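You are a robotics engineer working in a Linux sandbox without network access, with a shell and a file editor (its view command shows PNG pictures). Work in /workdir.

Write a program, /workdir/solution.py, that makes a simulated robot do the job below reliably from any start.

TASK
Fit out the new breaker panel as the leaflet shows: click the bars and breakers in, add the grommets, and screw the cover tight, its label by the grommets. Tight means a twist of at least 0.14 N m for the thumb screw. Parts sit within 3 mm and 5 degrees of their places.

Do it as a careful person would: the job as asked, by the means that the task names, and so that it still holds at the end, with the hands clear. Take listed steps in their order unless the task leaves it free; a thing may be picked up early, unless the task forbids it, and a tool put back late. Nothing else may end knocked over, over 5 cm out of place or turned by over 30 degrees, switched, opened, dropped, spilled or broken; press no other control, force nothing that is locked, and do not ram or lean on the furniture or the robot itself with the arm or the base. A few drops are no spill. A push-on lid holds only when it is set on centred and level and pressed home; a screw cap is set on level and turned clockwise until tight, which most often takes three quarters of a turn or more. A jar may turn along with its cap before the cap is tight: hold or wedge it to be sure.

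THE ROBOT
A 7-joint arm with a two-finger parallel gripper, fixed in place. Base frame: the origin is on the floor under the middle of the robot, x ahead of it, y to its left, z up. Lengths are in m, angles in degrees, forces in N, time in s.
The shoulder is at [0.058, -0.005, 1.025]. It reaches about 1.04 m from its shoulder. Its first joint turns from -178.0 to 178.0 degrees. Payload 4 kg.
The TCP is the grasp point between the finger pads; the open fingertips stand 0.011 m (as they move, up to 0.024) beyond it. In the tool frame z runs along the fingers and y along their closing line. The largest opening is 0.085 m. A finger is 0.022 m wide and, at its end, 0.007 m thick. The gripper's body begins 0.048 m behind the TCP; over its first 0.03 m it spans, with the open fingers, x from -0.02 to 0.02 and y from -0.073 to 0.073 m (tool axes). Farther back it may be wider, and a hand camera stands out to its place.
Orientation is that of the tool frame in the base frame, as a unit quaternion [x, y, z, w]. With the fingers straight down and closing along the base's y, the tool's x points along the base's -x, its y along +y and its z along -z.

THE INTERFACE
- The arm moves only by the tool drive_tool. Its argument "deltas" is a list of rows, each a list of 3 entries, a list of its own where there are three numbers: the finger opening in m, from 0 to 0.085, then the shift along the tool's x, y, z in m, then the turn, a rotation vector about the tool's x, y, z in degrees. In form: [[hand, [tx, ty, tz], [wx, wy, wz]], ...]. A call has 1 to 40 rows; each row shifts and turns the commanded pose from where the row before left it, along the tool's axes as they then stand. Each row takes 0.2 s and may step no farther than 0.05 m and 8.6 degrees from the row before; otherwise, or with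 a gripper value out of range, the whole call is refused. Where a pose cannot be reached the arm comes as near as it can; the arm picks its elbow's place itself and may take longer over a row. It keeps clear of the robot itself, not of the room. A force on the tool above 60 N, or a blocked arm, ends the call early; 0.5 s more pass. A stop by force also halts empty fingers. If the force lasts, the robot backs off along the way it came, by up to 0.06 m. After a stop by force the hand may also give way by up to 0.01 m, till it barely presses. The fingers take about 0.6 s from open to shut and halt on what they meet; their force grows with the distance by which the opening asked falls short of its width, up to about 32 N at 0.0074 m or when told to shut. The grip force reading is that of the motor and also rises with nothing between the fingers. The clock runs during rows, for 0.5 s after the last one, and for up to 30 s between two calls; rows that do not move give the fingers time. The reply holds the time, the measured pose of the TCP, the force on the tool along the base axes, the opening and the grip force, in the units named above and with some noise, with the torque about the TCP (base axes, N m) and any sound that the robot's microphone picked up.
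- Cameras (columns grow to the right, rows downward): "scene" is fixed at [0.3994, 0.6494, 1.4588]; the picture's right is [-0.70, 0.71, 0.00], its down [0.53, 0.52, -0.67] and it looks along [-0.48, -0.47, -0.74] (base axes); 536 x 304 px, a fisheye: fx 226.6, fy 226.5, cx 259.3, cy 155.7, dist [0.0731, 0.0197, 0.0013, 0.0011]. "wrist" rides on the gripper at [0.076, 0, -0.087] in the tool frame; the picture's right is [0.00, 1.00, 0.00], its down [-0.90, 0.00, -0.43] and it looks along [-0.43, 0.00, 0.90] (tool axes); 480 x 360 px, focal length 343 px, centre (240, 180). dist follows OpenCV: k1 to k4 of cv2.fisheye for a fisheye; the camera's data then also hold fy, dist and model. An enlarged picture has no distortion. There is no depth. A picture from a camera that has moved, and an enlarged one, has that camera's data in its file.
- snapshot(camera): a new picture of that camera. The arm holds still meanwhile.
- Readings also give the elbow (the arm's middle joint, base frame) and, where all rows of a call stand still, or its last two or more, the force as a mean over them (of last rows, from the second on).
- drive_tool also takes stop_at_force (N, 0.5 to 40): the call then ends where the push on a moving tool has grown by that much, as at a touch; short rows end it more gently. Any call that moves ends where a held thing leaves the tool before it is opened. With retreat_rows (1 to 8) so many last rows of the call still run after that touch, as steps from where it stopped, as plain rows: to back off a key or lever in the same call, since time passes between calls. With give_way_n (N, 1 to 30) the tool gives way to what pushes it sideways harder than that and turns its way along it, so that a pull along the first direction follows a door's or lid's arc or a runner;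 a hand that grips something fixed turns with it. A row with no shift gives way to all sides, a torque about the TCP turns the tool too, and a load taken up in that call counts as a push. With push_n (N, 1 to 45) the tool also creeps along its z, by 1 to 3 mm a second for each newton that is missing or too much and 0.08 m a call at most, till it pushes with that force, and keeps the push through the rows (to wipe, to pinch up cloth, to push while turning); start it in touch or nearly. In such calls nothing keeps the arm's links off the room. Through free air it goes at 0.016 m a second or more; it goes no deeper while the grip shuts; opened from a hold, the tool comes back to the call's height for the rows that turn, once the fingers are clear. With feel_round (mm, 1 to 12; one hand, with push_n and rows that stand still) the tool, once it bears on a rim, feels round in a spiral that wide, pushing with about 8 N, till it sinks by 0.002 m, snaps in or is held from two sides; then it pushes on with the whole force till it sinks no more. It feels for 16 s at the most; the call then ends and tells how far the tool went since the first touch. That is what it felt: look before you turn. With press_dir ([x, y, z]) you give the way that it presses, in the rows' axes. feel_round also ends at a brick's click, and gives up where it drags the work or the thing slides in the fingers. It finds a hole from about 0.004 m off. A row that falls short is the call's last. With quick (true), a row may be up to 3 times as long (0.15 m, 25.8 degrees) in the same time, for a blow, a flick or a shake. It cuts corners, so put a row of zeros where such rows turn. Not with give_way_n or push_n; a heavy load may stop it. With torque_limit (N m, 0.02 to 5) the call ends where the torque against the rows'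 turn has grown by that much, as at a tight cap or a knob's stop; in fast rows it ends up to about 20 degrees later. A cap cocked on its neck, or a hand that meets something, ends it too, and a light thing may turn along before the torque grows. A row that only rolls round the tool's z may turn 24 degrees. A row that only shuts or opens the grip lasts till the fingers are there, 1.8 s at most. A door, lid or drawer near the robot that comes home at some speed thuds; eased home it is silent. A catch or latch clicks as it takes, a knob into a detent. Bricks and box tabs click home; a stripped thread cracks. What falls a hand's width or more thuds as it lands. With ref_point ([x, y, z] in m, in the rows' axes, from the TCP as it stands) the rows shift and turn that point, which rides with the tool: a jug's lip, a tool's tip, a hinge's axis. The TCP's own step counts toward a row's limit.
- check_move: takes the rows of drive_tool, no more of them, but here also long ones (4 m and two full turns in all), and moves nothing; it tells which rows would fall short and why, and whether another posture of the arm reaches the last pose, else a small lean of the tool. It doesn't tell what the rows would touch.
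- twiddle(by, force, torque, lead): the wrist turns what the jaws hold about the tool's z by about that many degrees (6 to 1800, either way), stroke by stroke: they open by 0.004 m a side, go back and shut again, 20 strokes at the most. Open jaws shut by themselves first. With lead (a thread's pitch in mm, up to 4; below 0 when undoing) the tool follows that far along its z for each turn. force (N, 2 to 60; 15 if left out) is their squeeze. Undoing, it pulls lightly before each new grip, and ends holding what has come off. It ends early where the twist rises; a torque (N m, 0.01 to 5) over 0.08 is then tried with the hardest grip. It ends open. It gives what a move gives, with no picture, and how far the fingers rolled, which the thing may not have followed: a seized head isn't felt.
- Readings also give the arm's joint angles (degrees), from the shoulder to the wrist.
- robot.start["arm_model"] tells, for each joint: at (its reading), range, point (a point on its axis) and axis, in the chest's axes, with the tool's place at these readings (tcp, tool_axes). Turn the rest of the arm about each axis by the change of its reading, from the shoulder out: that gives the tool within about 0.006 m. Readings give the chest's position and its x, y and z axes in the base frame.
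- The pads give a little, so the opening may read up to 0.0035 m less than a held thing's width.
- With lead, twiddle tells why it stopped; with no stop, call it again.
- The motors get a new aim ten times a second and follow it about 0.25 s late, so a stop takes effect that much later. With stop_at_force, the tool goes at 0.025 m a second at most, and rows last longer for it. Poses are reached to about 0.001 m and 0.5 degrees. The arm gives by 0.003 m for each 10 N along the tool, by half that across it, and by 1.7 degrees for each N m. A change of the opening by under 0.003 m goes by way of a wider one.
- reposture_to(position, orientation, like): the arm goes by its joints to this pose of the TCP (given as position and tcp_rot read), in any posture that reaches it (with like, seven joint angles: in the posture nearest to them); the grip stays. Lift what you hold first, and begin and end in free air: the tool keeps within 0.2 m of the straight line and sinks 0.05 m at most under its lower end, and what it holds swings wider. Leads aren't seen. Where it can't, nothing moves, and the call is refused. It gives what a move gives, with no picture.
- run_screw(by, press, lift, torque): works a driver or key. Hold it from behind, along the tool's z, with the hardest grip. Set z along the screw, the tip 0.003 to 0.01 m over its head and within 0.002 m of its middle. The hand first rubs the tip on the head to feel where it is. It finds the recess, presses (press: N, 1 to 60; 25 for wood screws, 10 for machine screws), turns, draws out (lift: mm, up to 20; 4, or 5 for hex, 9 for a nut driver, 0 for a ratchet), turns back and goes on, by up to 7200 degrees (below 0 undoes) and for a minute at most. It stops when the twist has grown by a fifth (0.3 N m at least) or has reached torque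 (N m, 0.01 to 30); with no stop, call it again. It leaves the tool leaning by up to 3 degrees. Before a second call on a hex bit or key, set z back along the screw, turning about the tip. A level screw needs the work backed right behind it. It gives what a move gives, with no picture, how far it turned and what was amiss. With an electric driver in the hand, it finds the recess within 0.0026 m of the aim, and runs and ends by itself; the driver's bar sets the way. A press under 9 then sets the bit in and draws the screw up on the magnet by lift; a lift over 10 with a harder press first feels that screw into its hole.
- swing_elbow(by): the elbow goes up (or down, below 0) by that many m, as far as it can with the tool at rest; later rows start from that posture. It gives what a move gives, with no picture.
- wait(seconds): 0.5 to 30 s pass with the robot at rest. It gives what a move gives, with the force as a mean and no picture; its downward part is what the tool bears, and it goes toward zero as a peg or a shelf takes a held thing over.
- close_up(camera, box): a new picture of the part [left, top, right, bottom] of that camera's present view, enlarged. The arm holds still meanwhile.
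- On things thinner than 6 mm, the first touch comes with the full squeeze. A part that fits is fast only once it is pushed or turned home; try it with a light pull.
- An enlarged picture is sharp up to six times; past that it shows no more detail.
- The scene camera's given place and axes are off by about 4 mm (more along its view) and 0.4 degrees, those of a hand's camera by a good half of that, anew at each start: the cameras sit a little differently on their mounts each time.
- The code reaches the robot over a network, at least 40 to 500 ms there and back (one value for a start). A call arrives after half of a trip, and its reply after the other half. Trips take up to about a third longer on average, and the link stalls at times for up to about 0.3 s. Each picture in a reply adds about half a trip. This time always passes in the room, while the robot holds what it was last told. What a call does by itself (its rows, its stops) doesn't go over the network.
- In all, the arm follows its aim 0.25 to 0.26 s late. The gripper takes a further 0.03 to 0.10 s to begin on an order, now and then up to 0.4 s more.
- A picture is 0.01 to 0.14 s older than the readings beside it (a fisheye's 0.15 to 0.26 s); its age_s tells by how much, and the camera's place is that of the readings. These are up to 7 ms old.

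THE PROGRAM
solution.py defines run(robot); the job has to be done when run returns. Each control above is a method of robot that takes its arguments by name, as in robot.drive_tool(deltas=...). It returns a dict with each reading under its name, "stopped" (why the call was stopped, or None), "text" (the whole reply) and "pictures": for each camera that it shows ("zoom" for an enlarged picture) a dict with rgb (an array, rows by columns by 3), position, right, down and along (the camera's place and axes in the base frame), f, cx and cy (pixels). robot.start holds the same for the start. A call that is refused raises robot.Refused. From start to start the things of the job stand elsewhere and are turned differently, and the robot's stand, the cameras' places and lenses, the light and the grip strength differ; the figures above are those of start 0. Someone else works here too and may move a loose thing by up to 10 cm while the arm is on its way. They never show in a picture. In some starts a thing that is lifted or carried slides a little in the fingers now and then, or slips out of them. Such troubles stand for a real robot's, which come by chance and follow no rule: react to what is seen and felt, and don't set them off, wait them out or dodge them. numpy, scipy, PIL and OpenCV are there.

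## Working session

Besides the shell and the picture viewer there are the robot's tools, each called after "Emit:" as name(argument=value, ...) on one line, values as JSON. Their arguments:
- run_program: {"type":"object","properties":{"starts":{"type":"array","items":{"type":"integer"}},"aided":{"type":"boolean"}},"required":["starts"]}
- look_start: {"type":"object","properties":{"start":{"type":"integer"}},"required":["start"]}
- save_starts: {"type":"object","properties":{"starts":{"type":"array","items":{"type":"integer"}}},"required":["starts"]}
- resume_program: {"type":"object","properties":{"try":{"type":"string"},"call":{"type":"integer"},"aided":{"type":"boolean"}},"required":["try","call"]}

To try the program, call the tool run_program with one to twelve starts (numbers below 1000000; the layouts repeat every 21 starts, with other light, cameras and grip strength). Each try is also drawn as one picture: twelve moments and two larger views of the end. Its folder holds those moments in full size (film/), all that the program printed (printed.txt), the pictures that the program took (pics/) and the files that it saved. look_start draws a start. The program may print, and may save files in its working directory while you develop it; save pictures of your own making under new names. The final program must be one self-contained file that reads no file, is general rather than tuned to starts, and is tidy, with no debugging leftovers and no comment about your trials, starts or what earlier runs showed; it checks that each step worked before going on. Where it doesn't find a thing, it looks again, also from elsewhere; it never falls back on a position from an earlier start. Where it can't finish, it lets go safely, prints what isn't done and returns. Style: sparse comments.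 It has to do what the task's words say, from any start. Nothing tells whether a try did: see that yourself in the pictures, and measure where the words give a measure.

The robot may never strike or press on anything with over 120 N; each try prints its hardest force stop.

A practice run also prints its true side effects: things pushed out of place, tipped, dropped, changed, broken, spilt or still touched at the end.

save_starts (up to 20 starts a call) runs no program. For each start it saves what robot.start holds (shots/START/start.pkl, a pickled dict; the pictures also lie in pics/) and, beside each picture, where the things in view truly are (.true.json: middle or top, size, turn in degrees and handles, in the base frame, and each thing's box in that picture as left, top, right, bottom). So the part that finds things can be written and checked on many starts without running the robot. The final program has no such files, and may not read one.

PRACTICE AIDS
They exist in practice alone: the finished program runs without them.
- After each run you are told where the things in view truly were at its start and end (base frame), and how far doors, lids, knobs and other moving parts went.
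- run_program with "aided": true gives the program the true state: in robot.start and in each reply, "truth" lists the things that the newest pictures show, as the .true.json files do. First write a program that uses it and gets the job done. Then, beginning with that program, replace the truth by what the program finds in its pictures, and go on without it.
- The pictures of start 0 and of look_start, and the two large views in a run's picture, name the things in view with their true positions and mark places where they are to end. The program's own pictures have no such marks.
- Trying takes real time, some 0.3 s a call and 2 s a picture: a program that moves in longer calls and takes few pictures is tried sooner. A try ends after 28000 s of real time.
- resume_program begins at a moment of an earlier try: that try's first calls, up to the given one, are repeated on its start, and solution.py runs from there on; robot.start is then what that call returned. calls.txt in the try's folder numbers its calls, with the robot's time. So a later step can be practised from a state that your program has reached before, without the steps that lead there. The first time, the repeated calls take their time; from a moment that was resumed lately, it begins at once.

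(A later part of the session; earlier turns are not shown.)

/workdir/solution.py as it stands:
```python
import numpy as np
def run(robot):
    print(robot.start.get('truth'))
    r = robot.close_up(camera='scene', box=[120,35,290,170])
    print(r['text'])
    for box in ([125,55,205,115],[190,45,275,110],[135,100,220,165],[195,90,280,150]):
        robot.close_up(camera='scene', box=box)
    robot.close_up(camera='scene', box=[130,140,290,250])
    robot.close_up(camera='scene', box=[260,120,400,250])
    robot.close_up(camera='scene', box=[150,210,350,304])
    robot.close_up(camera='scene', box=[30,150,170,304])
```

Emit:
run_program(starts=[7], aided=true)

```text
start 7: the program ran to its end; ended at 1 s after 9 calls; force stops 0; side effects: none; picture: runs/003_start7/film.png
truly, at the start (base frame, m): cable grommet middle [0.381, -0.463, 0.752], turned -130.0 degrees; cable grommet middle [0.403, -0.524, 0.752], turned 72.0 degrees; cable grommet middle [0.404, -0.611, 0.752], turned 33.0 degrees; panel cover middle [0.503, -0.847, 0.752], turned -83.0 degrees; neutral bar middle [0.352, -0.345, 0.748], turned -89.0 degrees; ground bar middle [0.407, -0.359, 0.748], turned -100.0 degrees; main breaker middle [0.332, -0.179, 0.775], turned 167.0 degrees; double breaker middle [0.386, -0.082, 0.775], turned -89.0 degrees; breaker middle [0.704, -0.194, 0.775], turned -92.0 degrees; breaker middle [0.457, -0.231, 0.775], turned -55.0 degrees; breaker middle [0.473, -0.007, 0.775], turned -118.0 degrees; breaker middle [0.57, -0.123, 0.775], turned -10.0 degrees; breaker middle [0.692, -0.004, 0.775], turned 133.0 degrees; breaker middle [0.648, -0.107, 0.775], turned -122.0 degrees; breaker middle [0.647, -0.276, 0.775], turned -148.0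 degrees; breaker middle [0.437, -0.134, 0.775], turned -92.0 degrees
truly, at the end (base frame, m): cable grommet middle [0.381, -0.463, 0.752], turned -130.0 degrees; cable grommet middle [0.403, -0.524, 0.752], turned 72.0 degrees; cable grommet middle [0.404, -0.611, 0.752], turned 33.0 degrees; panel cover middle [0.503, -0.847, 0.752], turned -83.0 degrees; neutral bar middle [0.352, -0.345, 0.748], turned -89.0 degrees; ground bar middle [0.407, -0.359, 0.748], turned -100.0 degrees; main breaker middle [0.332, -0.179, 0.775], turned 167.0 degrees; double breaker middle [0.386, -0.082, 0.775], turned -89.0 degrees; breaker middle [0.704, -0.194, 0.775], turned -92.0 degrees; breaker middle [0.457, -0.231, 0.775], turned -55.0 degrees; breaker middle [0.473, -0.007, 0.775], turned -118.0 degrees; breaker middle [0.57, -0.123, 0.775], turned -10.0 degrees; breaker middle [0.692, -0.004, 0.775], turned 133.0 degrees; breaker middle [0.648, -0.107, 0.775], turned -122.0 degrees; breaker middle [0.647, -0.276, 0.775], turned -148.0 degrees; breaker middle [0.437, -0.134, 0.775], turned -92.0 degrees
[{'name': 'cable grommet', 'centre': [0.381, -0.463, 0.752], 'size': [0.03, 0.013, 0.024], 'yaw': -130.0, 'tilt': 0, 'foot_top_z': [0.74, 0.764]}, {'name': 'cable grommet', 'centre': [0.403, -0.524, 0.752], 'size': [0.03, 0.013, 0.024], 'yaw': 72.0, 'tilt': 0, 'foot_top_z': [0.74, 0.764]}, {'name': 'cable grommet', 'centre': [0.404, -0.611, 0.752], 'size': [0.03, 0.013, 0.024], 'yaw': 33.0, 'tilt': 0, 'foot_top_z': [0.74, 0.764]}, {'name': 'panel cover', 'centre': [0.503, -0.847, 0.752], 'size': [0.32, 0.19, 0.025], 'yaw': -83.0, 'tilt': 0, 'foot_top_z': [0.74, 0.765]}, {'name': 'neutral bar', 'centre': [0.352, -0.345, 0.748], 'size': [0.14, 0.012, 0.016], 'yaw': -89.0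, 'tilt': 0, 'foot_top_z': [0.74, 0.756]}, {'name': 'ground bar', 'centre': [0.407, -0.359, 0.748], 'size': [0.14, 0.012, 0.016], 'yaw': -100.0, 'tilt': 0, 'foot_top_z': [0.74, 0.756]}, {'name': 'main breaker', 'centre': [0.332, -0.179, 0.775], 'size': [0.037, 0.076, 0.07], 'yaw': 167.0, 'tilt': 0, 'foot_top_z': [0.74, 0.81]}, {'name': 'double breaker', 'centre': [0.386, -0.082, 0.775], 'size': [0.037, 0.076, 0.07], 'yaw': -89.0, 'tilt': 0, 'foot_top_z': [0.74, 0.81]}, {'name': 'breaker', 'centre': [0.704, -0.194, 0.775], 'size': [0.018, 0.076, 0.07], 'yaw': -92.0, 'tilt': 0, 'foot_top_z': [0.74, 0.81]}, {'name': 'breaker', 'centre': [0.457, -0.231, 0.775], 'size': [0.018, 0.076, 0.07], 'yaw': -55.0, 'tilt': 0, 'foot_top_z': [0.74, 0.81]}, {'name': 'breaker', 'centre': [0.473, -0.007, 0.775], 'size': [0.018, 0.076, 0.07], 'yaw': -118.0, 'tilt': 0, 'foot_top_z': [0.74, 0.81]}, {'name': 'breaker', 'centre': [0.57, -0.123, 0.775], 'size': [0.018, 0.076, 0.07], 'yaw': -10.0, 'tilt': 0, 'foot_top_z': [0.74, 0.81]}, {'name': 'breaker', 'centre': [0.692, -0.004, 0.775], 'size': [0.018, 0.076, 0.07], 'yaw': 133.0, 'tilt': 0, 'foot_top_z': [0.74, 0.81]}, {'name': 'breaker', 'centre': [0.648, -0.107, 0.775], 'size': [0.018, 0.076, 0.07], 'yaw': -122.0, 'tilt': 0, 'foot_top_z': [0.74, 0.81]}, {'name': 'breaker', 'centre': [0.647, -0.276, 0.775], 'size': [0.018, 0.076, 0.07], 'yaw': -148.0, 'tilt': 0, 'foot_top_z': [0.74, 0.81]}, {'name': 'breaker', 'centre': [0.437, -0.134, 0.775], 'size': [0.018, 0.076, 0.07], 'yaw': -92.0, 'tilt': 0, 'foot_top_z': [0.74, 0.81]}]
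2.67 times; it has an f, cx and cy of its own
```

```bash
cd /workdir; ls runs/003_start7 runs/003_start7/*; grep -h -o '{"name": "thumb screw[^}]*}' shots/*/pics/*.true.json | head -20; cat runs/003_start7/pics/001*.json
```

```text
runs/003_start7/calls.txt
runs/003_start7/film.png
runs/003_start7/printed.txt
runs/003_start7/solution.py

runs/003_start7:
calls.txt
film
film.png
pics
printed.txt
solution.py

runs/003_start7/film:
00_0s.png
01_0s.png
02_0s.png
03_0s.png
04_0s.png
05_0s.png
06_1s.png
07_1s.png
08_1s.png
09_1s.png
10_1s.png
11_1s.png

runs/003_start7/pics:
000_scene.json
000_scene.png
000_wrist.json
000_wrist.png
001_zoom.json
001_zoom.png
002_zoom.json
002_zoom.png
003_zoom.json
003_zoom.png
004_zoom.json
004_zoom.png
005_zoom.json
005_zoom.png
006_zoom.json
006_zoom.png
007_zoom.json
007_zoom.png
008_zoom.json
008_zoom.png
009_zoom.json
009_zoom.png
{"name": "thumb screw", "centre": [0.672, -0.095, 0.754], "size": [0.019, 0.019, 0.028], "yaw": 39.0, "tilt": 0, "foot_top_z": [0.74, 0.768]}
{"name": "thumb screw", "centre": [0.672, -0.095, 0.754], "size": [0.019, 0.019, 0.028], "yaw": 39.0, "tilt": 0, "foot_top_z": [0.74, 0.768], "box": [163, 231, 178, 249]}
{"name": "thumb screw", "centre": [0.525, -0.021, 0.754], "size": [0.019, 0.019, 0.028], "yaw": -154.0, "tilt": 0, "foot_top_z": [0.74, 0.768], "box": [383, 203, 391, 212]}
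{"name": "thumb screw", "centre": [0.525, -0.021, 0.754], "size": [0.019, 0.019, 0.028], "yaw": -154.0, "tilt": 0, "foot_top_z": [0.74, 0.768], "box": [39, 201, 57, 218]}
{"name": "thumb screw", "centre": [0.542, 0.052, 0.754], "size": [0.019, 0.019, 0.028], "yaw": 115.0, "tilt": 0, "foot_top_z": [0.74, 0.768], "box": [380, 263, 387, 270]}
{"name": "thumb screw", "centre": [0.542, 0.052, 0.754], "size": [0.019, 0.019, 0.028], "yaw": 115.0, "tilt": 0, "foot_top_z": [0.74, 0.768], "box": [99, 174, 115, 189]}
{"name": "thumb screw", "centre": [0.584, 0.067, 0.754], "size": [0.019, 0.019, 0.028], "yaw": -66.0, "tilt": 0, "foot_top_z": [0.74, 0.768], "box": [438, 177, 446, 184]}
{"name": "thumb screw", "centre": [0.584, 0.067, 0.754], "size": [0.019, 0.019, 0.028], "yaw": -66.0, "tilt": 0, "foot_top_z": [0.74, 0.768], "box": [218, 182, 235, 200]}
{"name": "thumb screw", "centre": [0.596, 0.109, 0.754], "size": [0.019, 0.019, 0.028], "yaw": -37.0, "tilt": 0, "foot_top_z": [0.74, 0.768]}
{"name": "thumb screw", "centre": [0.596, 0.109, 0.754], "size": [0.019, 0.019, 0.028], "yaw": -37.0, "tilt": 0, "foot_top_z": [0.74, 0.768], "box": [116, 268, 123, 289]}
{"position": [0.2207, -0.5002, 1.2988], "right": [-0.3026, -0.9531, 0.0], "down": [-0.7526, 0.2389, -0.6136], "along": [0.5849, -0.1857, -0.7896], "f": 605.2, "cx": 446.9, "cy": 440.3, "age_s": 0.211}
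```

View /workdir/runs/003_start7/film.png

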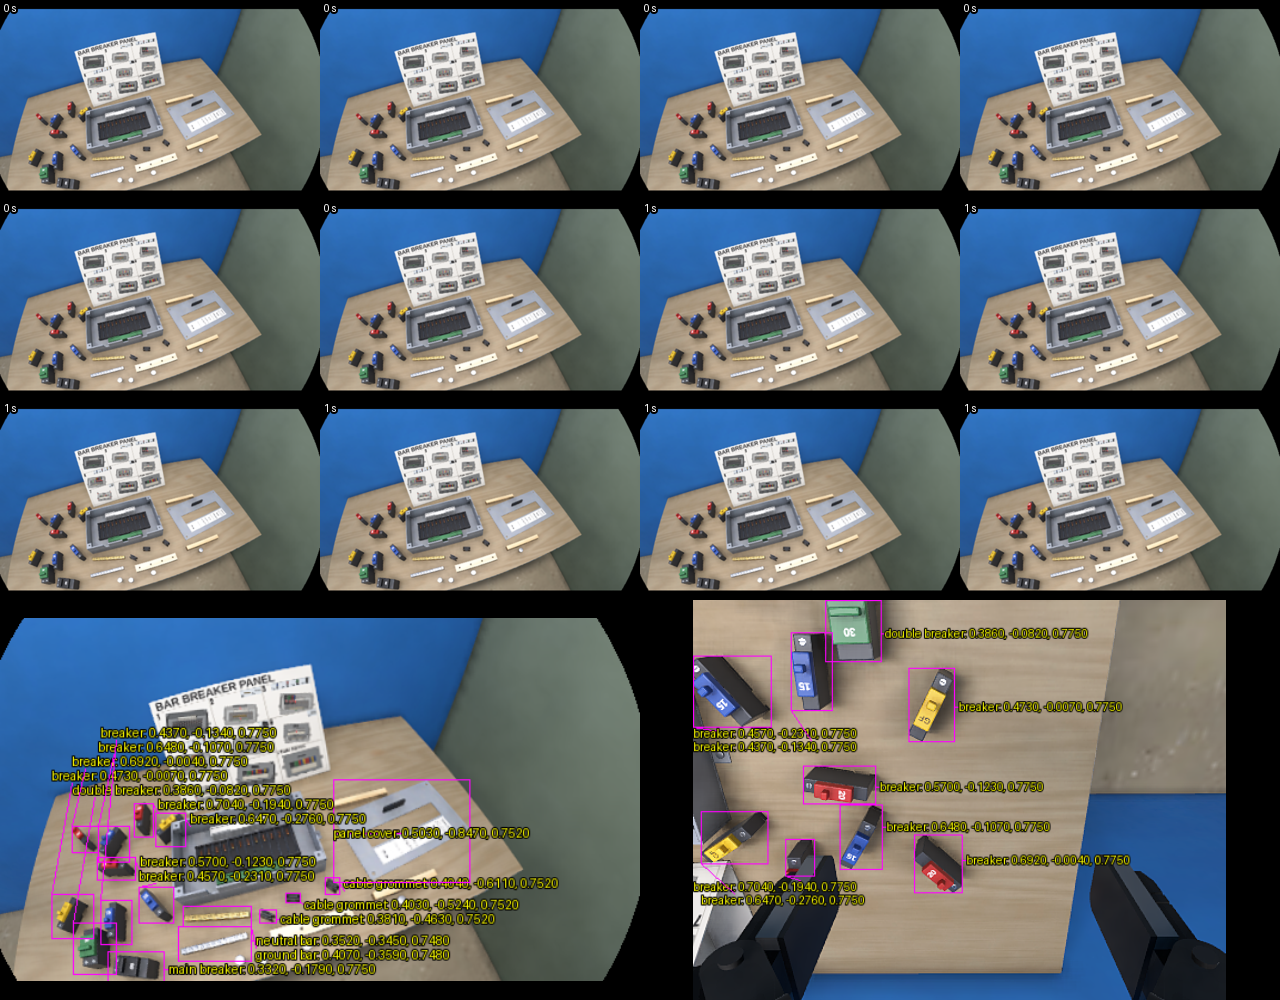

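```bash
cd /workdir; python3 -c "
from PIL import Image
ims=[Image.open(f'runs/003_start7/pics/00{i}_zoom.png') for i in range(1,10)]
print([i.size for i in ims])
W=Image.new('RGB',(1620,1300))
for k,i in enumerate(ims): W.paste(i,((k%3)*540,(k//3)*430))
W.save('my/m.png')
"
```

```text
[(536, 536), (536, 536), (536, 536), (536, 536), (536, 536), (536, 536), (536, 536), (536, 536), (536, 536)]
```

View /workdir/my/m.png

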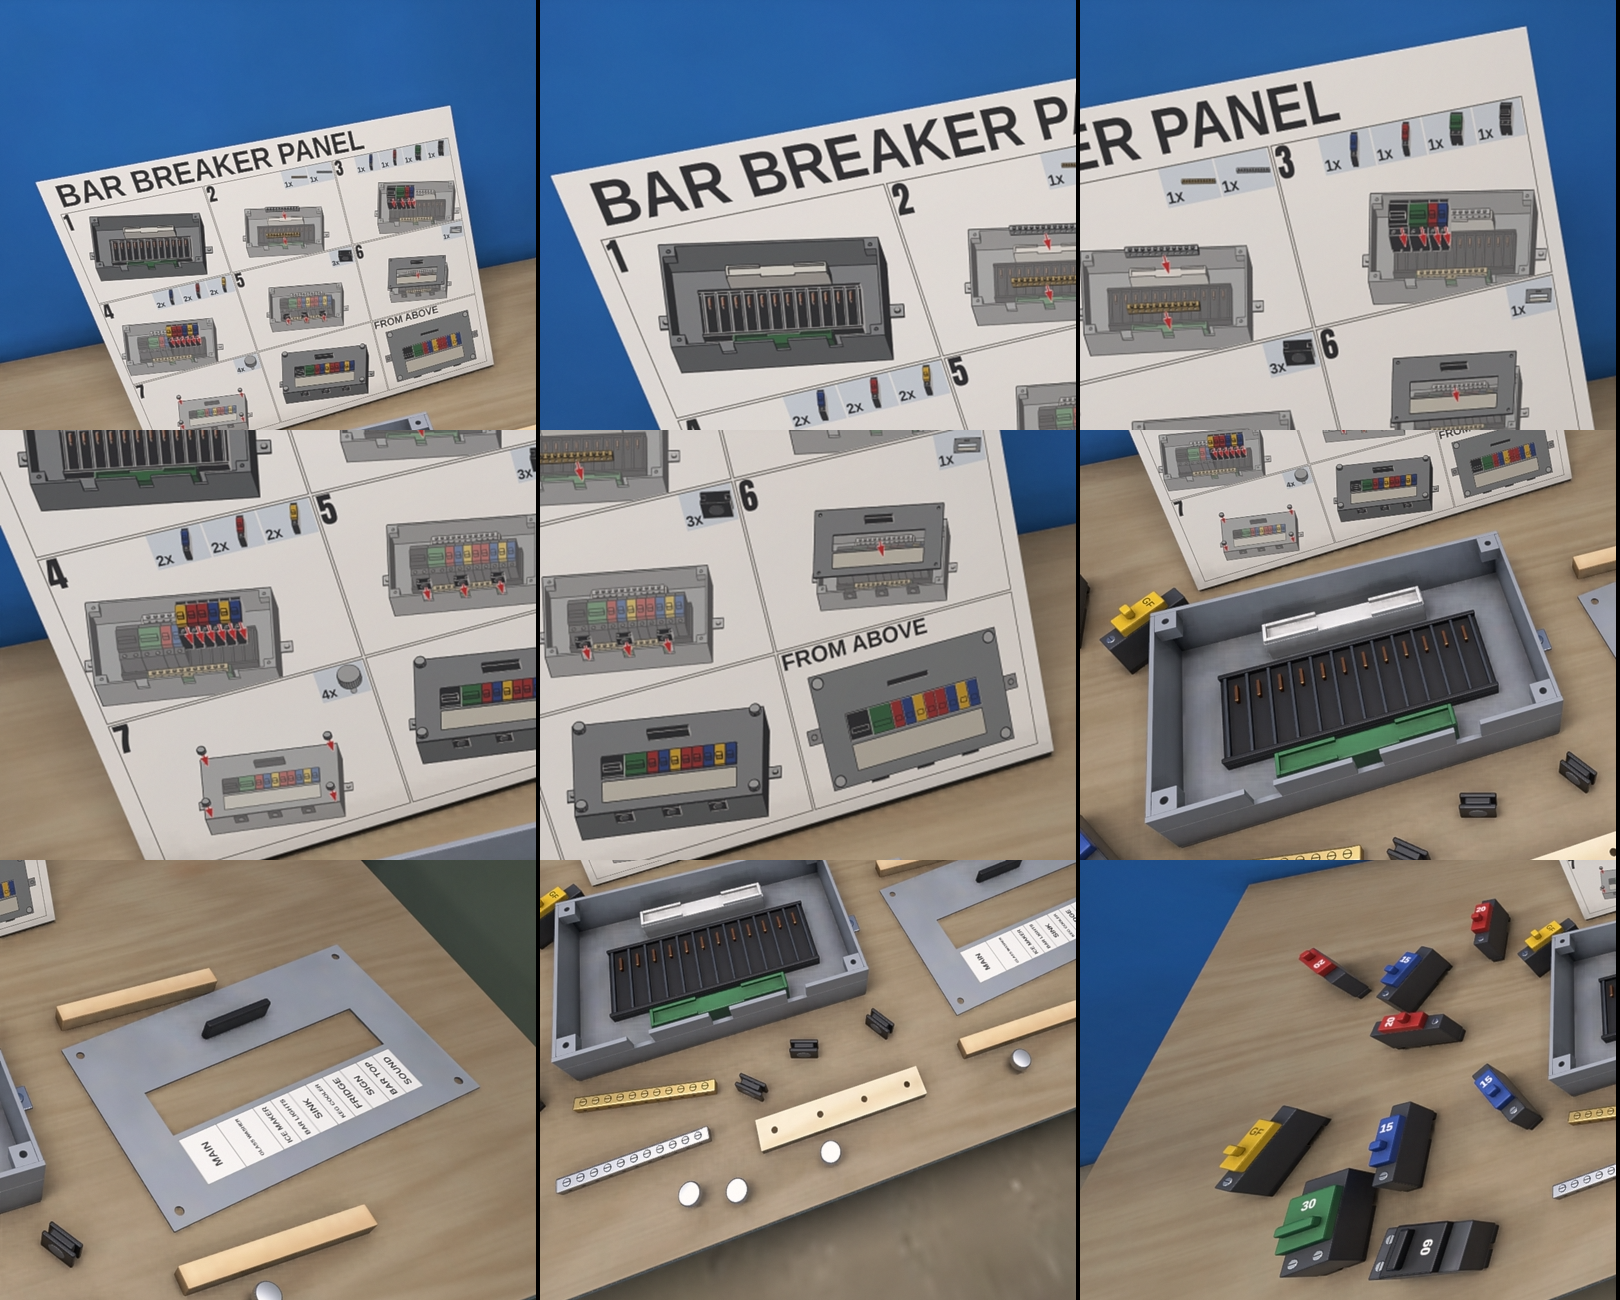

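```bash
cd /workdir; mkdir -p dev; cat > dev/lib0.py <<'EOF'
import numpy as np, cv2, pickle
from scipy.spatial.transform import Rotation as Rot

def unit(v):
    v = np.asarray(v, float); return v/np.linalg.norm(v)
def rz(d): return Rot.from_euler('z', d, degrees=True).as_matrix()
def rv(v): return Rot.from_rotvec(v, degrees=True).as_matrix()
DOWN = np.diag([-1., 1, -1])
def toolR(yaw, tilt=0):
    # yaw: turn about vertical; tilt>0 leans the fingers toward the camera's side
    return rz(yaw) @ DOWN @ rv([0, tilt, 0])
class Arm:
    def __init__(s, robot):
        s.r = robot; s.last = robot.start; s.grip = 0.085; s.upd(robot.start)
    def upd(s, rep):
        s.last = rep
        if 'position' in rep:
            s.p = np.array(rep['position']); s.R = Rot.from_quat(rep['tcp_rot']).as_matrix()
        return rep
    def rows(s, p, R, p0=None, R0=None, step=0.045, ang=8., grip=None):
        p0 = s.p if p0 is None else p0; R0 = s.R if R0 is None else R0
        g = s.grip if grip is None else grip
        w = Rot.from_matrix(R0.T @ R).as_rotvec(degrees=True); d = np.asarray(p)-p0
        n = int(max(1, np.ceil(np.linalg.norm(d)/step), np.ceil(np.linalg.norm(w)/ang)))
        return [[g, list(map(float,(R0 @ rv(w*i/n)).T @ d/n)), list(map(float,w/n))] for i in range(n)]
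    def go(s, p, R=None, grip=None, step=0.045, ang=8., **kw):
        R = s.R if R is None else R
        if grip is not None: s.grip = grip
        rows = s.rows(p, R, step=step, ang=ang)
        for i in range(0, len(rows), 40):
            rep = s.upd(s.r.drive_tool(deltas=rows[i:i+40], **kw))
            if rep['stopped']: break
        e = Rot.from_matrix(s.R.T @ R).magnitude()*57.3
        print('go', np.round(p,4), 'err', np.round((s.p-p)*1000,1), round(e,2), rep['stopped'], rep['joint angles'], rep['wrist_force'])
        return rep
    def post(s, p, R, **kw):
        rep = s.upd(s.r.reposture_to(position=list(map(float,p)), orientation=list(map(float,Rot.from_matrix(R).as_quat())), **kw))
        print('post', np.round(p,4), 'err', np.round((s.p-p)*1000,1), rep['stopped'], rep['joint angles'])
        return rep
    def snap(s):
        return s.r.snapshot(camera='wrist')
    def zoom(s, box, cam='wrist'):
        return s.r.close_up(camera=cam, box=box)
CAM_P = np.array([0.076, 0, -0.087]); CAM_Z = unit([-0.43, 0, 0.903])
def view(target, R, dist):
    return np.asarray(target) - R @ CAM_Z*dist - R @ CAM_P
EOF
cat > dev/e1.py <<'EOF'
def run(robot):
    a = Arm(robot)
    r = robot.close_up(camera='scene', box=[280,40,430,210]); print(r.keys())
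    c = np.array([0.54,-0.36,0.76])
    R = toolR(0); r = a.go(view(c,R,0.42), R); print(r['text']); print(r.keys(), r['pictures'].keys())
    r = a.snap(); print(r['text']); print(r.keys())
    R = toolR(0, -25); a.go(view(c,R,0.38), R); a.snap()
    for yaw,tilt in ((-60,0),(-90,0),(-120,10),(-180,10),(-180,25)):
        R = toolR(yaw,tilt)
        try: a.post(view(c,R,0.38), R)
        except robot.Refused as e: print(e); continue
        a.snap()
        if yaw in (-90,-180): robot.close_up(camera='scene', box=[250,100,450,304])
    for b in ([60,60,240,240],[240,60,420,240],[150,90,330,270]): a.zoom(b)
    for yaw,tilt in ((60,0),(90,0),(130,10)):
        R = toolR(yaw,tilt)
        try: a.post(view(c,R,0.38), R)
        except robot.Refused as e: print(e); continue
        a.snap()
EOF
cat dev/lib0.py dev/e1.py > solution.py
```

```text
(no output)
```

Emit:
run_program(starts=[2])

```text
start 2: the program ran to its end; ended at 37 s after 27 calls; force stops 0; side effects: none; picture: runs/004_start2/film.png
truly, at the start (base frame, m): cable grommet middle [0.393, -0.396, 0.752], turned 22.0 degrees; cable grommet middle [0.412, -0.477, 0.752], turned -86.0 degrees; cable grommet middle [0.52, -0.553, 0.752], turned -23.0 degrees; panel cover middle [0.469, -0.753, 0.762], turned 96.0 degrees; neutral bar middle [0.31, -0.25, 0.748], turned -86.0 degrees; ground bar middle [0.391, -0.261, 0.748], turned 112.0 degrees; main breaker middle [0.366, -0.102, 0.775], turned -112.0 degrees; double breaker middle [0.372, -0.015, 0.775], turned 124.0 degrees; breaker middle [0.701, -0.105, 0.775], turned -65.0 degrees; breaker middle [0.485, -0.107, 0.775], turned -96.0 degrees; breaker middle [0.431, 0.098, 0.775], turned 44.0 degrees; breaker middle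 [0.477, -0.013, 0.775], turned -88.0 degrees; breaker middle [0.614, -0.02, 0.775], turned -92.0 degrees; breaker middle [0.706, -0.006, 0.775], turned -18.0 degrees; breaker middle [0.589, -0.128, 0.775], turned 43.0 degrees; breaker middle [0.481, -0.054, 0.775], turned -89.0 degrees
truly, at the end (base frame, m): cable grommet middle [0.393, -0.396, 0.752], turned 22.0 degrees; cable grommet middle [0.412, -0.477, 0.752], turned -86.0 degrees; cable grommet middle [0.52, -0.553, 0.752], turned -23.0 degrees; panel cover middle [0.469, -0.753, 0.762], turned 96.0 degrees; neutral bar middle [0.31, -0.25, 0.748], turned -86.0 degrees; ground bar middle [0.391, -0.261, 0.748], turned 112.0 degrees; main breaker middle [0.366, -0.102, 0.775], turned -112.0 degrees; double breaker middle [0.372, -0.015, 0.775], turned 124.0 degrees; breaker middle [0.701, -0.105, 0.775], turned -65.0 degrees; breaker middle [0.485, -0.107, 0.775], turned -96.0 degrees; breaker middle [0.431, 0.098, 0.775], turned 44.0 degrees; breaker middle [0.477, -0.013, 0.775], turned -88.0 degrees; breaker middle [0.614, -0.02, 0.775], turned -92.0 degrees; breaker middle [0.706, -0.006, 0.775], turned -18.0 degrees; breaker middle [0.589, -0.128, 0.775], turned 43.0 degrees; breaker middle [0.481, -0.054, 0.775], turned -89.0 degrees
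dict_keys(['stopped', 'text', '2.54 times; it has an f, cx and cy of its own', 'pictures'])
go [ 0.4354 -0.36    1.0522] err [0.7 0.5 0.9] 0.28 None [-24.1, 31.9, 37.2, 66.6, -18.8, 87.3, -122.1] [0.7, 0.2, -1.7]
t: 1.5
position: [0.4361, -0.3595, 1.0531]
tcp_rot: [-0.001, 1.0, 0.002, 0.001]
wrist_force: [0.7, 0.2, -1.7]
moment: [-0.01, 0.02, -0.01]
gripper_width: 0.0852
grip_force: 0.1
joint angles: [-24.1, 31.9, 37.2, 66.6, -18.8, 87.3, -122.1]
elbow: [0.2628, -0.0946, 1.3807]
joints allow a turn about the tool's z of: [70.0, -340.0]
chest position: [-0.0, -0.0, 1.0249]
chest axes: [[1.0, 0.0, 0.0], [0.0, 1.0, 0.0], [0.0, 0.0, 1.0]]
dict_keys(['stopped', 'text', 't', 'position', 'tcp_rot', 'wrist_force', 'moment', 'gripper_width', 'grip_force', 'joint angles', 'elbow', "joints allow a turn about the tool's z of", 'chest position', 'chest axes', 'pictures']) dict_keys([])
taken
dict_keys(['stopped', 'text', 'taken', 'pictures'])
go [ 0.3526 -0.36    0.9552] err [-0.2  0.6  1.1] 0.18 None [-49.4, 19.8, 21.8, 107.4, -40.1, 52.0, -85.8] [-0.8, -0.2, 0.0]
post [ 0.4963 -0.2843  1.0161] err [-0.2 -0.5 -0.1] None [-58.0, 38.3, -48.7, 69.9, 27.8, 83.5, 132.9]
post [ 0.54   -0.2726  1.0161] err [ 0.4 -0.1 -0.1] None [-46.6, 39.5, -35.9, 61.9, 21.9, 84.9, 105.2]
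post [ 0.5608 -0.324   1.0274] err [ 0.2 -0.4 -0.5] None [-46.9, 45.3, -24.0, 45.8, 6.7, 91.5, 89.8]
post [ 0.5816 -0.36    1.0274] err [-0.4  0.   0. ] None [-30.7, 41.2, 17.4, 51.3, -18.6, 81.8, 44.7]
post [ 0.511 -0.36   1.029] err [-0.3  0.3  0.4] None [-53.7, 25.9, -8.0, 81.8, -17.5, 56.2, 54.7]
post [ 0.4963 -0.4357  1.0161] err [-0.3 -0.2 -0.3] None [-37.3, 46.4, 22.3, 43.2, -15.8, 92.6, -67.4]
post [ 0.54   -0.4474  1.0161] err [ 0.4 -0.8  0.2] None [-42.8, 55.9, 1.9, 22.1, -1.6, 101.9, -46.4]
post [ 0.5667 -0.3919  1.0274] err [0.4 0.5 0.6] None [-40.9, 41.2, -9.9, 51.0, 9.2, 78.7, -17.0]
```

```bash
cd /workdir; cat > dev/mont.py <<'EOF'
import sys, glob
from PIL import Image, ImageDraw
def mont(files, out, cols=4, scale=1.0):
    ims=[Image.open(f).convert('RGB') for f in files]
    w=int(max(i.size[0] for i in ims)*scale); h=int(max(i.size[1] for i in ims)*scale)
    W=Image.new('RGB',(w*min(cols,len(ims)),h*((len(ims)+cols-1)//cols)))
    for k,(f,i) in enumerate(zip(files,ims)):
        i=i.resize((int(i.size[0]*scale),int(i.size[1]*scale)),Image.LANCZOS)
        ImageDraw.Draw(i).text((3,3),f.split('/')[-1][:-4],fill=(255,0,255))
        W.paste(i,((k%cols)*w,(k//cols)*h))
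    W.save(out)
if __name__=='__main__':
    mont(sys.argv[3:], 'my/m.png', int(sys.argv[1]), float(sys.argv[2]))
EOF
python3 dev/mont.py 4 0.85 $(ls runs/004_start2/pics/*.png | tail -n +3); cat runs/004_start2/calls.txt | cut -c1-150 | head -8
```

```text
1 0.1 s close_up
2 1.5 s drive_tool
3 1.6 s snapshot
4 3.1 s drive_tool
5 3.2 s snapshot
6 15.0 s reposture_to
7 15.1 s snapshot
8 17.3 s reposture_to
```

View /workdir/my/m.png

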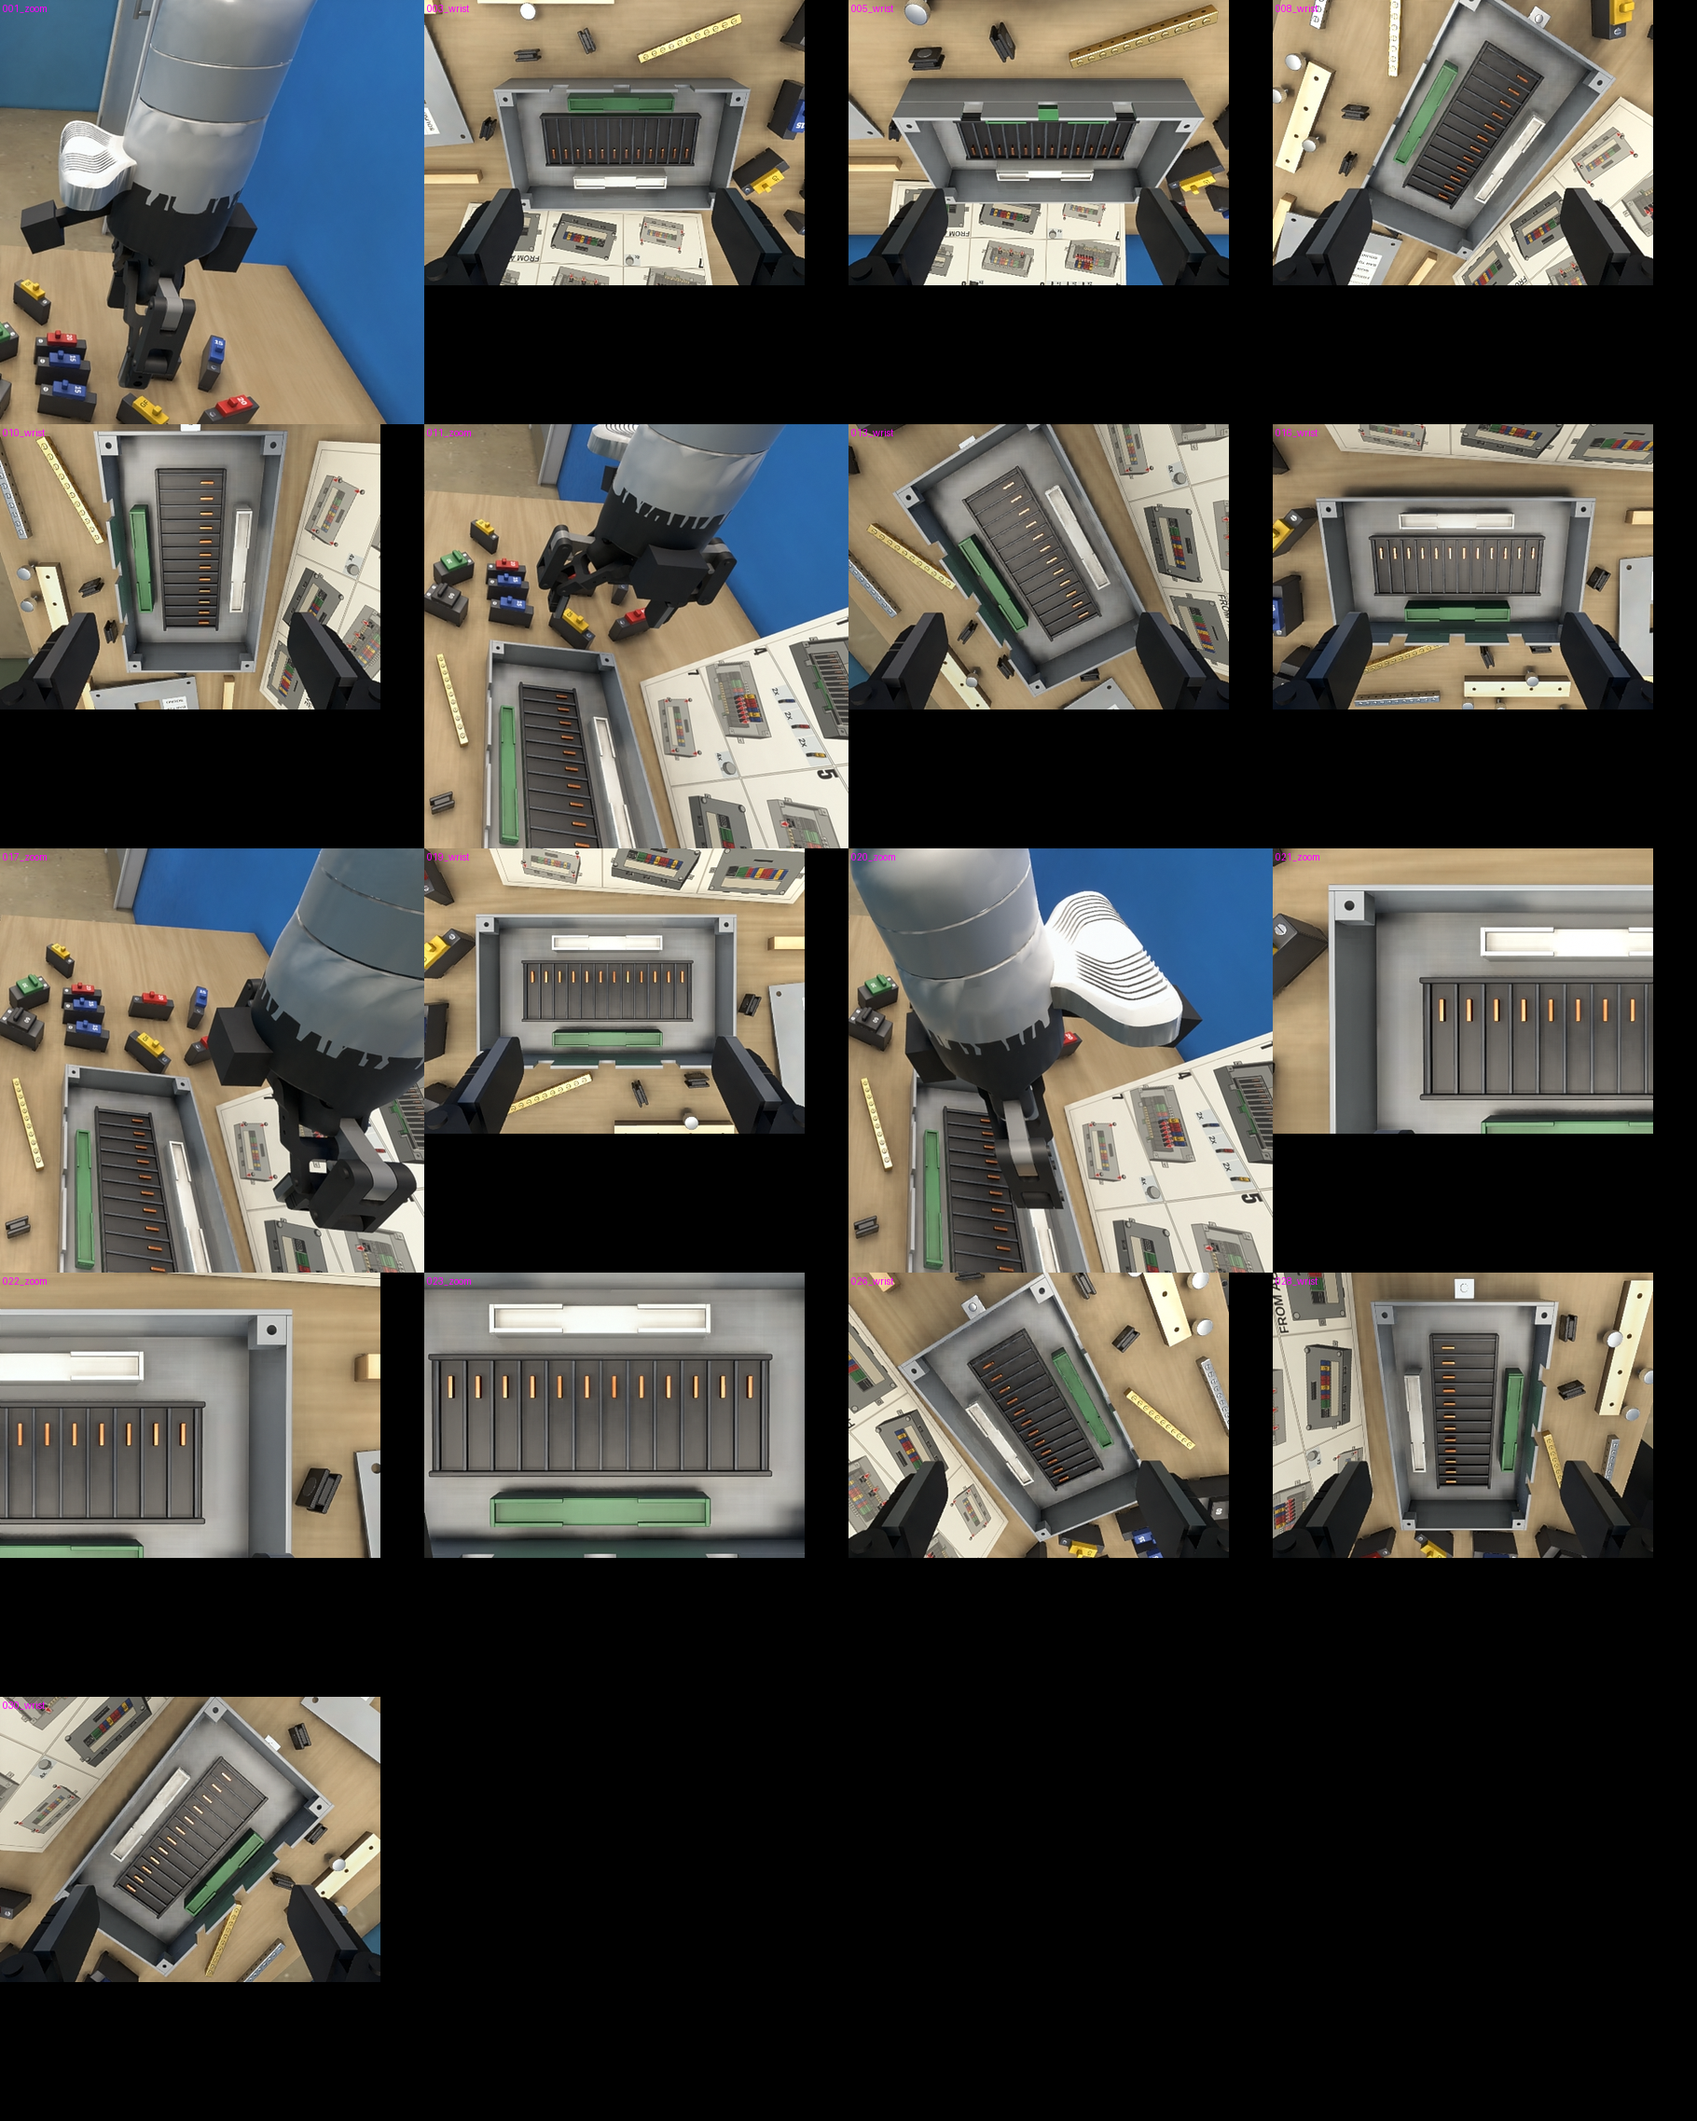

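```bash
cd /workdir; cat > dev/vis.py <<'EOF'
import numpy as np, cv2, json, glob
from PIL import Image
from scipy.spatial.transform import Rotation as Rot
from scipy.optimize import least_squares
def load(f):
    d=json.load(open(f[:-4]+'.json')); d['rgb']=np.array(Image.open(f).convert('RGB')); d['file']=f
    return d
def cam(d, m=np.zeros(6)):
    R=np.array([d['right'],d['down'],d['along']],float).T
    u,_,v=np.linalg.svd(R); R=u@v
    return np.array(d['position'])+R@m[:3], R@Rot.from_rotvec(m[3:6]).as_matrix()
def proj(d,P,m=np.zeros(6)):
    p,R=cam(d,m); q=(np.asarray(P,float)-p)@R
    if d.get('model')=='fisheye':
        r=np.hypot(q[...,0],q[...,1]); t=np.arctan2(r,q[...,2]); k=d['dist']
        td=t*(1+k[0]*t**2+k[1]*t**4+k[2]*t**6+k[3]*t**8)
        return np.stack([d['f']*td*q[...,0]/r+d['cx'],d['fy']*td*q[...,1]/r+d['cy']],-1)-0.5
    return np.stack([d['f']*q[...,0]/q[...,2]+d['cx'],d['f']*q[...,1]/q[...,2]+d['cy']],-1)-0.5
def ray(d,uv,m=np.zeros(6)):
    p,R=cam(d,m); uv=np.asarray(uv,float)+0.5
    v=np.stack([(uv[...,0]-d['cx'])/d['f'],(uv[...,1]-d['cy'])/d['f'],np.ones(uv.shape[:-1])],-1)@R.T
    return p,v/np.linalg.norm(v,axis=-1,keepdims=True)
def onz(d,uv,z,m=np.zeros(6)):
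    p,v=ray(d,uv,m); return p+v*((z-p[2])/v[...,2])[...,None]
def plane(d,o,ex,ey,xr,yr,res,m=np.zeros(6)):
    xs=np.arange(xr[0],xr[1],res)+res/2; ys=np.arange(yr[1],yr[0],-res)-res/2
    X,Y=np.meshgrid(xs,ys); P=np.asarray(o)+X[...,None]*np.asarray(ex)+Y[...,None]*np.asarray(ey)
    uv=proj(d,P,m).astype(np.float32)
    return cv2.remap(d['rgb'],uv[...,0],uv[...,1],cv2.INTER_CUBIC)
def grid(im,xr,yr,res,step=0.01,lab=1):
    im=im.copy(); h,w=im.shape[:2]
    for k in range(int(np.ceil(xr[0]/step)),int(np.floor(xr[1]/step))+1):
        x=int(round((k*step-xr[0])/res))
        if 0<=x<w:
            im[::3,x]=(0,255,255)
            if k%lab==0: cv2.putText(im,'%g'%round(k*step*1000,1),(x+1,10),0,0.35,(255,0,255),1)
    for k in range(int(np.ceil(yr[0]/step)),int(np.floor(yr[1]/step))+1):
        y=int(round((yr[1]-k*step)/res))
        if 0<=y<h:
            im[y,::3]=(0,255,255)
            if k%lab==0: cv2.putText(im,'%g'%round(k*step*1000,1),(0,y-1),0,0.35,(255,0,255),1)
    return im
def tri(rays):
    A=np.zeros((3,3));b=np.zeros(3)
    for p,v in rays:
        M=np.eye(3)-np.outer(v,v);A+=M;b+=M@p
    return np.linalg.solve(A,b)
def darkspot(d,uv,r):
    g=d['rgb'].mean(2); u,v=uv
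    for it in range(4):
        x0,y0=int(round(u)),int(round(v)); k=int(r*1.6)+1
        if x0-k<0 or y0-k<0 or x0+k>=g.shape[1] or y0+k>=g.shape[0]: return None
        Y,X=np.mgrid[y0-k:y0+k+1,x0-k:x0+k+1]; s=g[Y,X]; rr=np.hypot(X-u,Y-v)
        bg=np.median(s[(rr>1.3*r)&(rr<1.7*r)]); lo=s[rr<1.5*r].min()
        if lo>0.6*bg: return None
        w=np.clip((bg-s)/(bg-lo)-0.25,0,0.4)*(rr<1.6*r)
        u,v=(w*X).sum()/w.sum(),(w*Y).sum()/w.sum()
    return np.array([u,v])
EOF
cat > dev/c1.py <<'EOF'
import sys; sys.path.insert(0,'dev')
from vis import *
fs=sorted(glob.glob('runs/004_start2/pics/*_wrist.png'))[1:]
D=[load(f) for f in fs]
s=1/0.85/0.948
a=D[0]; b=[d for d in D if '019' in d['file']][0]
h1=tri([ray(a,((513-431)*s,101*s)),ray(b,((737-431)*s,(1073-862)*s))])
P=onz(a,np.array([[513-431,101],[753-431,101]])*s,0.795); print(P)
P2=onz(b,np.array([[495-431,939-862],[737-431,939-862]])*s,0.795); print(P2)
H=np.vstack([P,P2]); m=np.zeros(6)
for it in range(4):
    obs=[]
    for d in D:
        for j in range(4):
            uv=proj(d,H[j],m); r=0.0028*d['f']/np.linalg.norm(H[j]-d['position'])
            q=darkspot(d,uv,r*(1.5 if it==0 else 1))
            if q is not None: obs.append((d,j,q))
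    f=lambda x: np.concatenate([proj(d,x[6+3*j:9+3*j],x[:6])-q for d,j,q in obs]+[x[:3]/0.003*0.1,x[3:6]/0.005*0.1])
    r=least_squares(f,np.r_[m,H.ravel()],loss='cauchy',f_scale=0.2,x_scale=0.001); m=r.x[:6];H=r.x[6:].reshape(4,3)
    print(len(obs),np.round(m*1000,2),np.round(H,4).tolist())
print(np.round(r.fun[:-6].reshape(-1,2),2).tolist())
print([np.linalg.norm(H[i]-H[j]) for i in range(4) for j in range(i)])
np.savez('my/cal2.npz',m=m,H=H)
EOF
python3 dev/c1.py
```

```text
[[ 0.46203873 -0.50243674  0.795     ]
 [ 0.46205214 -0.19329949  0.795     ]]
[[ 0.62361324 -0.19931189  0.795     ]
 [ 0.62425001 -0.50152781  0.795     ]]
22 [ 0.72  1.   -2.71  2.34 -1.96  0.11] [[0.4622, -0.5045, 0.7924], [0.4614, -0.194, 0.7945], [0.6215, -0.2016, 0.8063], [0.6215, -0.4984, 0.8074]]
21 [-2.85 -1.37  8.67 -1.69  5.99 -0.06] [[0.4644, -0.502, 0.7888], [0.4641, -0.1982, 0.7877], [0.6197, -0.2062, 0.8052], [0.6203, -0.4937, 0.806]]
21 [-2.43 -1.46  1.53 -1.93  4.71  0.96] [[0.4628, -0.5046, 0.7895], [0.4629, -0.1956, 0.7884], [0.6214, -0.2034, 0.8061], [0.6216, -0.4964, 0.8068]]
21 [-2.83 -1.42 -0.81 -1.73  5.72 -0.15] [[0.4625, -0.5057, 0.7897], [0.4623, -0.1947, 0.7885], [0.6218, -0.2023, 0.8063], [0.6223, -0.4971, 0.8071]]
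[[-0.56, -0.01], [0.0, 0.01], [3.04, -0.09], [0.07, 0.05], [-0.01, -0.16], [0.0, -0.06], [-5.02, -1.81], [-0.06, -0.02], [0.05, -0.42], [0.02, 0.03], [0.22, 0.07], [0.27, 0.14], [0.03, -0.09], [-0.04, 0.05], [-0.07, 0.05], [-0.02, 0.28], [-0.13, 0.23], [-0.07, -0.03], [-0.05, 0.03], [3.15, -1.96], [0.08, -0.58]]
[np.float64(0.3109806203721753), np.float64(0.34301752579285766), np.float64(0.16066162835984096), np.float64(0.16095410124366166), np.float64(0.34263621130143534), np.float64(0.29478110999072216)]
```

```bash
cd /workdir; sed -i 's/0\.795/0.803/g' dev/c1.py; python3 dev/c1.py
```

```text
[[ 0.45966283 -0.49912802  0.803     ]
 [ 0.45967594 -0.19714672  0.803     ]]
[[ 0.62173316 -0.20301104  0.803     ]
 [ 0.62235522 -0.4982393   0.803     ]]
28 [ -2.37  -1.63 -16.49  -2.18   4.43   0.46] [[0.4544, -0.5032, 0.8087], [0.4539, -0.1963, 0.8084], [0.6253, -0.196, 0.8084], [0.6256, -0.5028, 0.809]]
29 [ -3.15  -1.39 -11.76  -1.39   6.49  -2.63] [[0.4559, -0.5018, 0.8083], [0.4543, -0.1985, 0.8077], [0.6238, -0.1975, 0.8075], [0.625, -0.5009, 0.8084]]
29 [ -3.15  -1.39 -11.76  -1.39   6.49  -2.63] [[0.4559, -0.5018, 0.8083], [0.4543, -0.1985, 0.8077], [0.6238, -0.1975, 0.8075], [0.625, -0.5008, 0.8084]]
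29 [ -3.15  -1.39 -11.75  -1.39   6.49  -2.63] [[0.4559, -0.5018, 0.8083], [0.4543, -0.1985, 0.8077], [0.6238, -0.1975, 0.8075], [0.625, -0.5008, 0.8084]]
[[0.04, 0.37], [0.85, 0.02], [2.65, 0.13], [-0.11, 0.04], [-0.02, -0.02], [0.03, -0.05], [-0.05, -0.11], [-0.08, -0.01], [-0.0, -0.26], [0.21, -0.03], [-0.12, -0.02], [-0.04, -0.36], [-0.05, -0.12], [-0.01, 0.02], [0.15, 0.03], [0.13, 0.21], [-0.02, -0.08], [-0.12, 0.17], [0.02, 0.3], [-0.15, 0.06], [-0.01, 0.22], [0.24, -0.08], [0.13, 0.15], [-0.26, 0.21], [-0.13, -0.05], [0.07, -0.45], [0.11, -0.07], [3.01, -1.93], [-0.0, -0.47]]
[np.float64(0.3033335043379322), np.float64(0.34749485179151274), np.float64(0.16949673105669852), np.float64(0.16912431763285649), np.float64(0.34726611658841655), np.float64(0.30332036740315216)]
```

```bash
cd /workdir; cat > dev/ba.py <<'EOF'
import sys; sys.path.insert(0,'dev')
from vis import *
def matches(D, tol=4):
    sift=cv2.SIFT_create(contrastThreshold=0.02, enable_precise_upscale=True); F=[]
    for d in D:
        g=cv2.cvtColor(d['rgb'],cv2.COLOR_RGB2GRAY)
        k,ds=sift.detectAndCompute(g,None); F.append((np.array([q.pt for q in k]),ds))
    M=[]; bf=cv2.BFMatcher()
    for i in range(len(D)):
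        for j in range(i):
            if np.linalg.norm(np.subtract(D[i]['position'],D[j]['position']))<0.03: continue
            mm=[a for a,b in bf.knnMatch(F[i][1],F[j][1],k=2) if a.distance<0.8*b.distance]
            if len(mm)<5: continue
            u=F[i][0][[a.queryIdx for a in mm]]; v=F[j][0][[a.trainIdx for a in mm]]
            e,P=epi(D[i],D[j],u,v,np.zeros(6),True)
            ok=(abs(e)<tol)&(P[:,2]>0.72)&(P[:,2]<1.1)
            if ok.sum()>4: M.append((i,j,u[ok],v[ok]))
    return M
def epi(a,b,u,v,m,pts=False):
    p,r=ray(a,u,m); q,s=ray(b,v,m); n=np.cross(r,s); nn=np.linalg.norm(n,axis=1); 
    t=(np.cross(q-p,s)*n).sum(1)/nn**2; t2=(np.cross(q-p,r)*n).sum(1)/nn**2
    e=(n@(q-p))/nn/np.hypot(t/a['f'],t2/b['f'])
    return (e,(p+r*t[:,None]+q+s*t2[:,None])/2) if pts else e
def calib(D,verbose=True):
    M=matches(D)
    f=lambda x: np.concatenate([epi(D[i],D[j],u,v,x) for i,j,u,v in M])
    r=least_squares(f,np.zeros(6),loss='cauchy',f_scale=0.3,x_scale=0.001)
    if verbose:
        print(len(r.fun),np.round(r.x*1000,2),np.median(abs(r.fun)), np.round(np.sqrt(np.diag(np.linalg.inv(r.jac.T@r.jac)))*300,2))
        for k in range(len(D)):
            e=[epi(D[i],D[j],u,v,r.x) for i,j,u,v in M if k in (i,j)]
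            if e: e=np.concatenate(e); print(D[k]['file'][-13:],len(e),np.round(np.median(abs(e)),2),D[k]['age_s'], end='; ')
    return r.x
if __name__=='__main__':
    D=[load(f) for f in sorted(glob.glob(sys.argv[1]+'/pics/*_wrist.png'))]
    m=calib(D); np.save(sys.argv[1]+'_m.npy',m)
EOF
python3 dev/ba.py runs/004_start2
```

```text
1719 [-0.99 -1.66  0.1  -2.38  1.07  3.4 ] 0.25141776369391766 [0.18 0.13 0.23 0.29 0.44 0.63]
000_wrist.png 244 0.21 0.025; 003_wrist.png 349 0.3 0.039; 005_wrist.png 189 0.25 0.043; 008_wrist.png 340 0.19 0.043; 010_wrist.png 350 0.22 0.039; 013_wrist.png 362 0.25 0.037; 016_wrist.png 243 0.39 0.048; 019_wrist.png 382 0.25 0.024; 026_wrist.png 356 0.19 0.046; 028_wrist.png 276 0.28 0.051; 030_wrist.png 347 0.31 0.051; 
```

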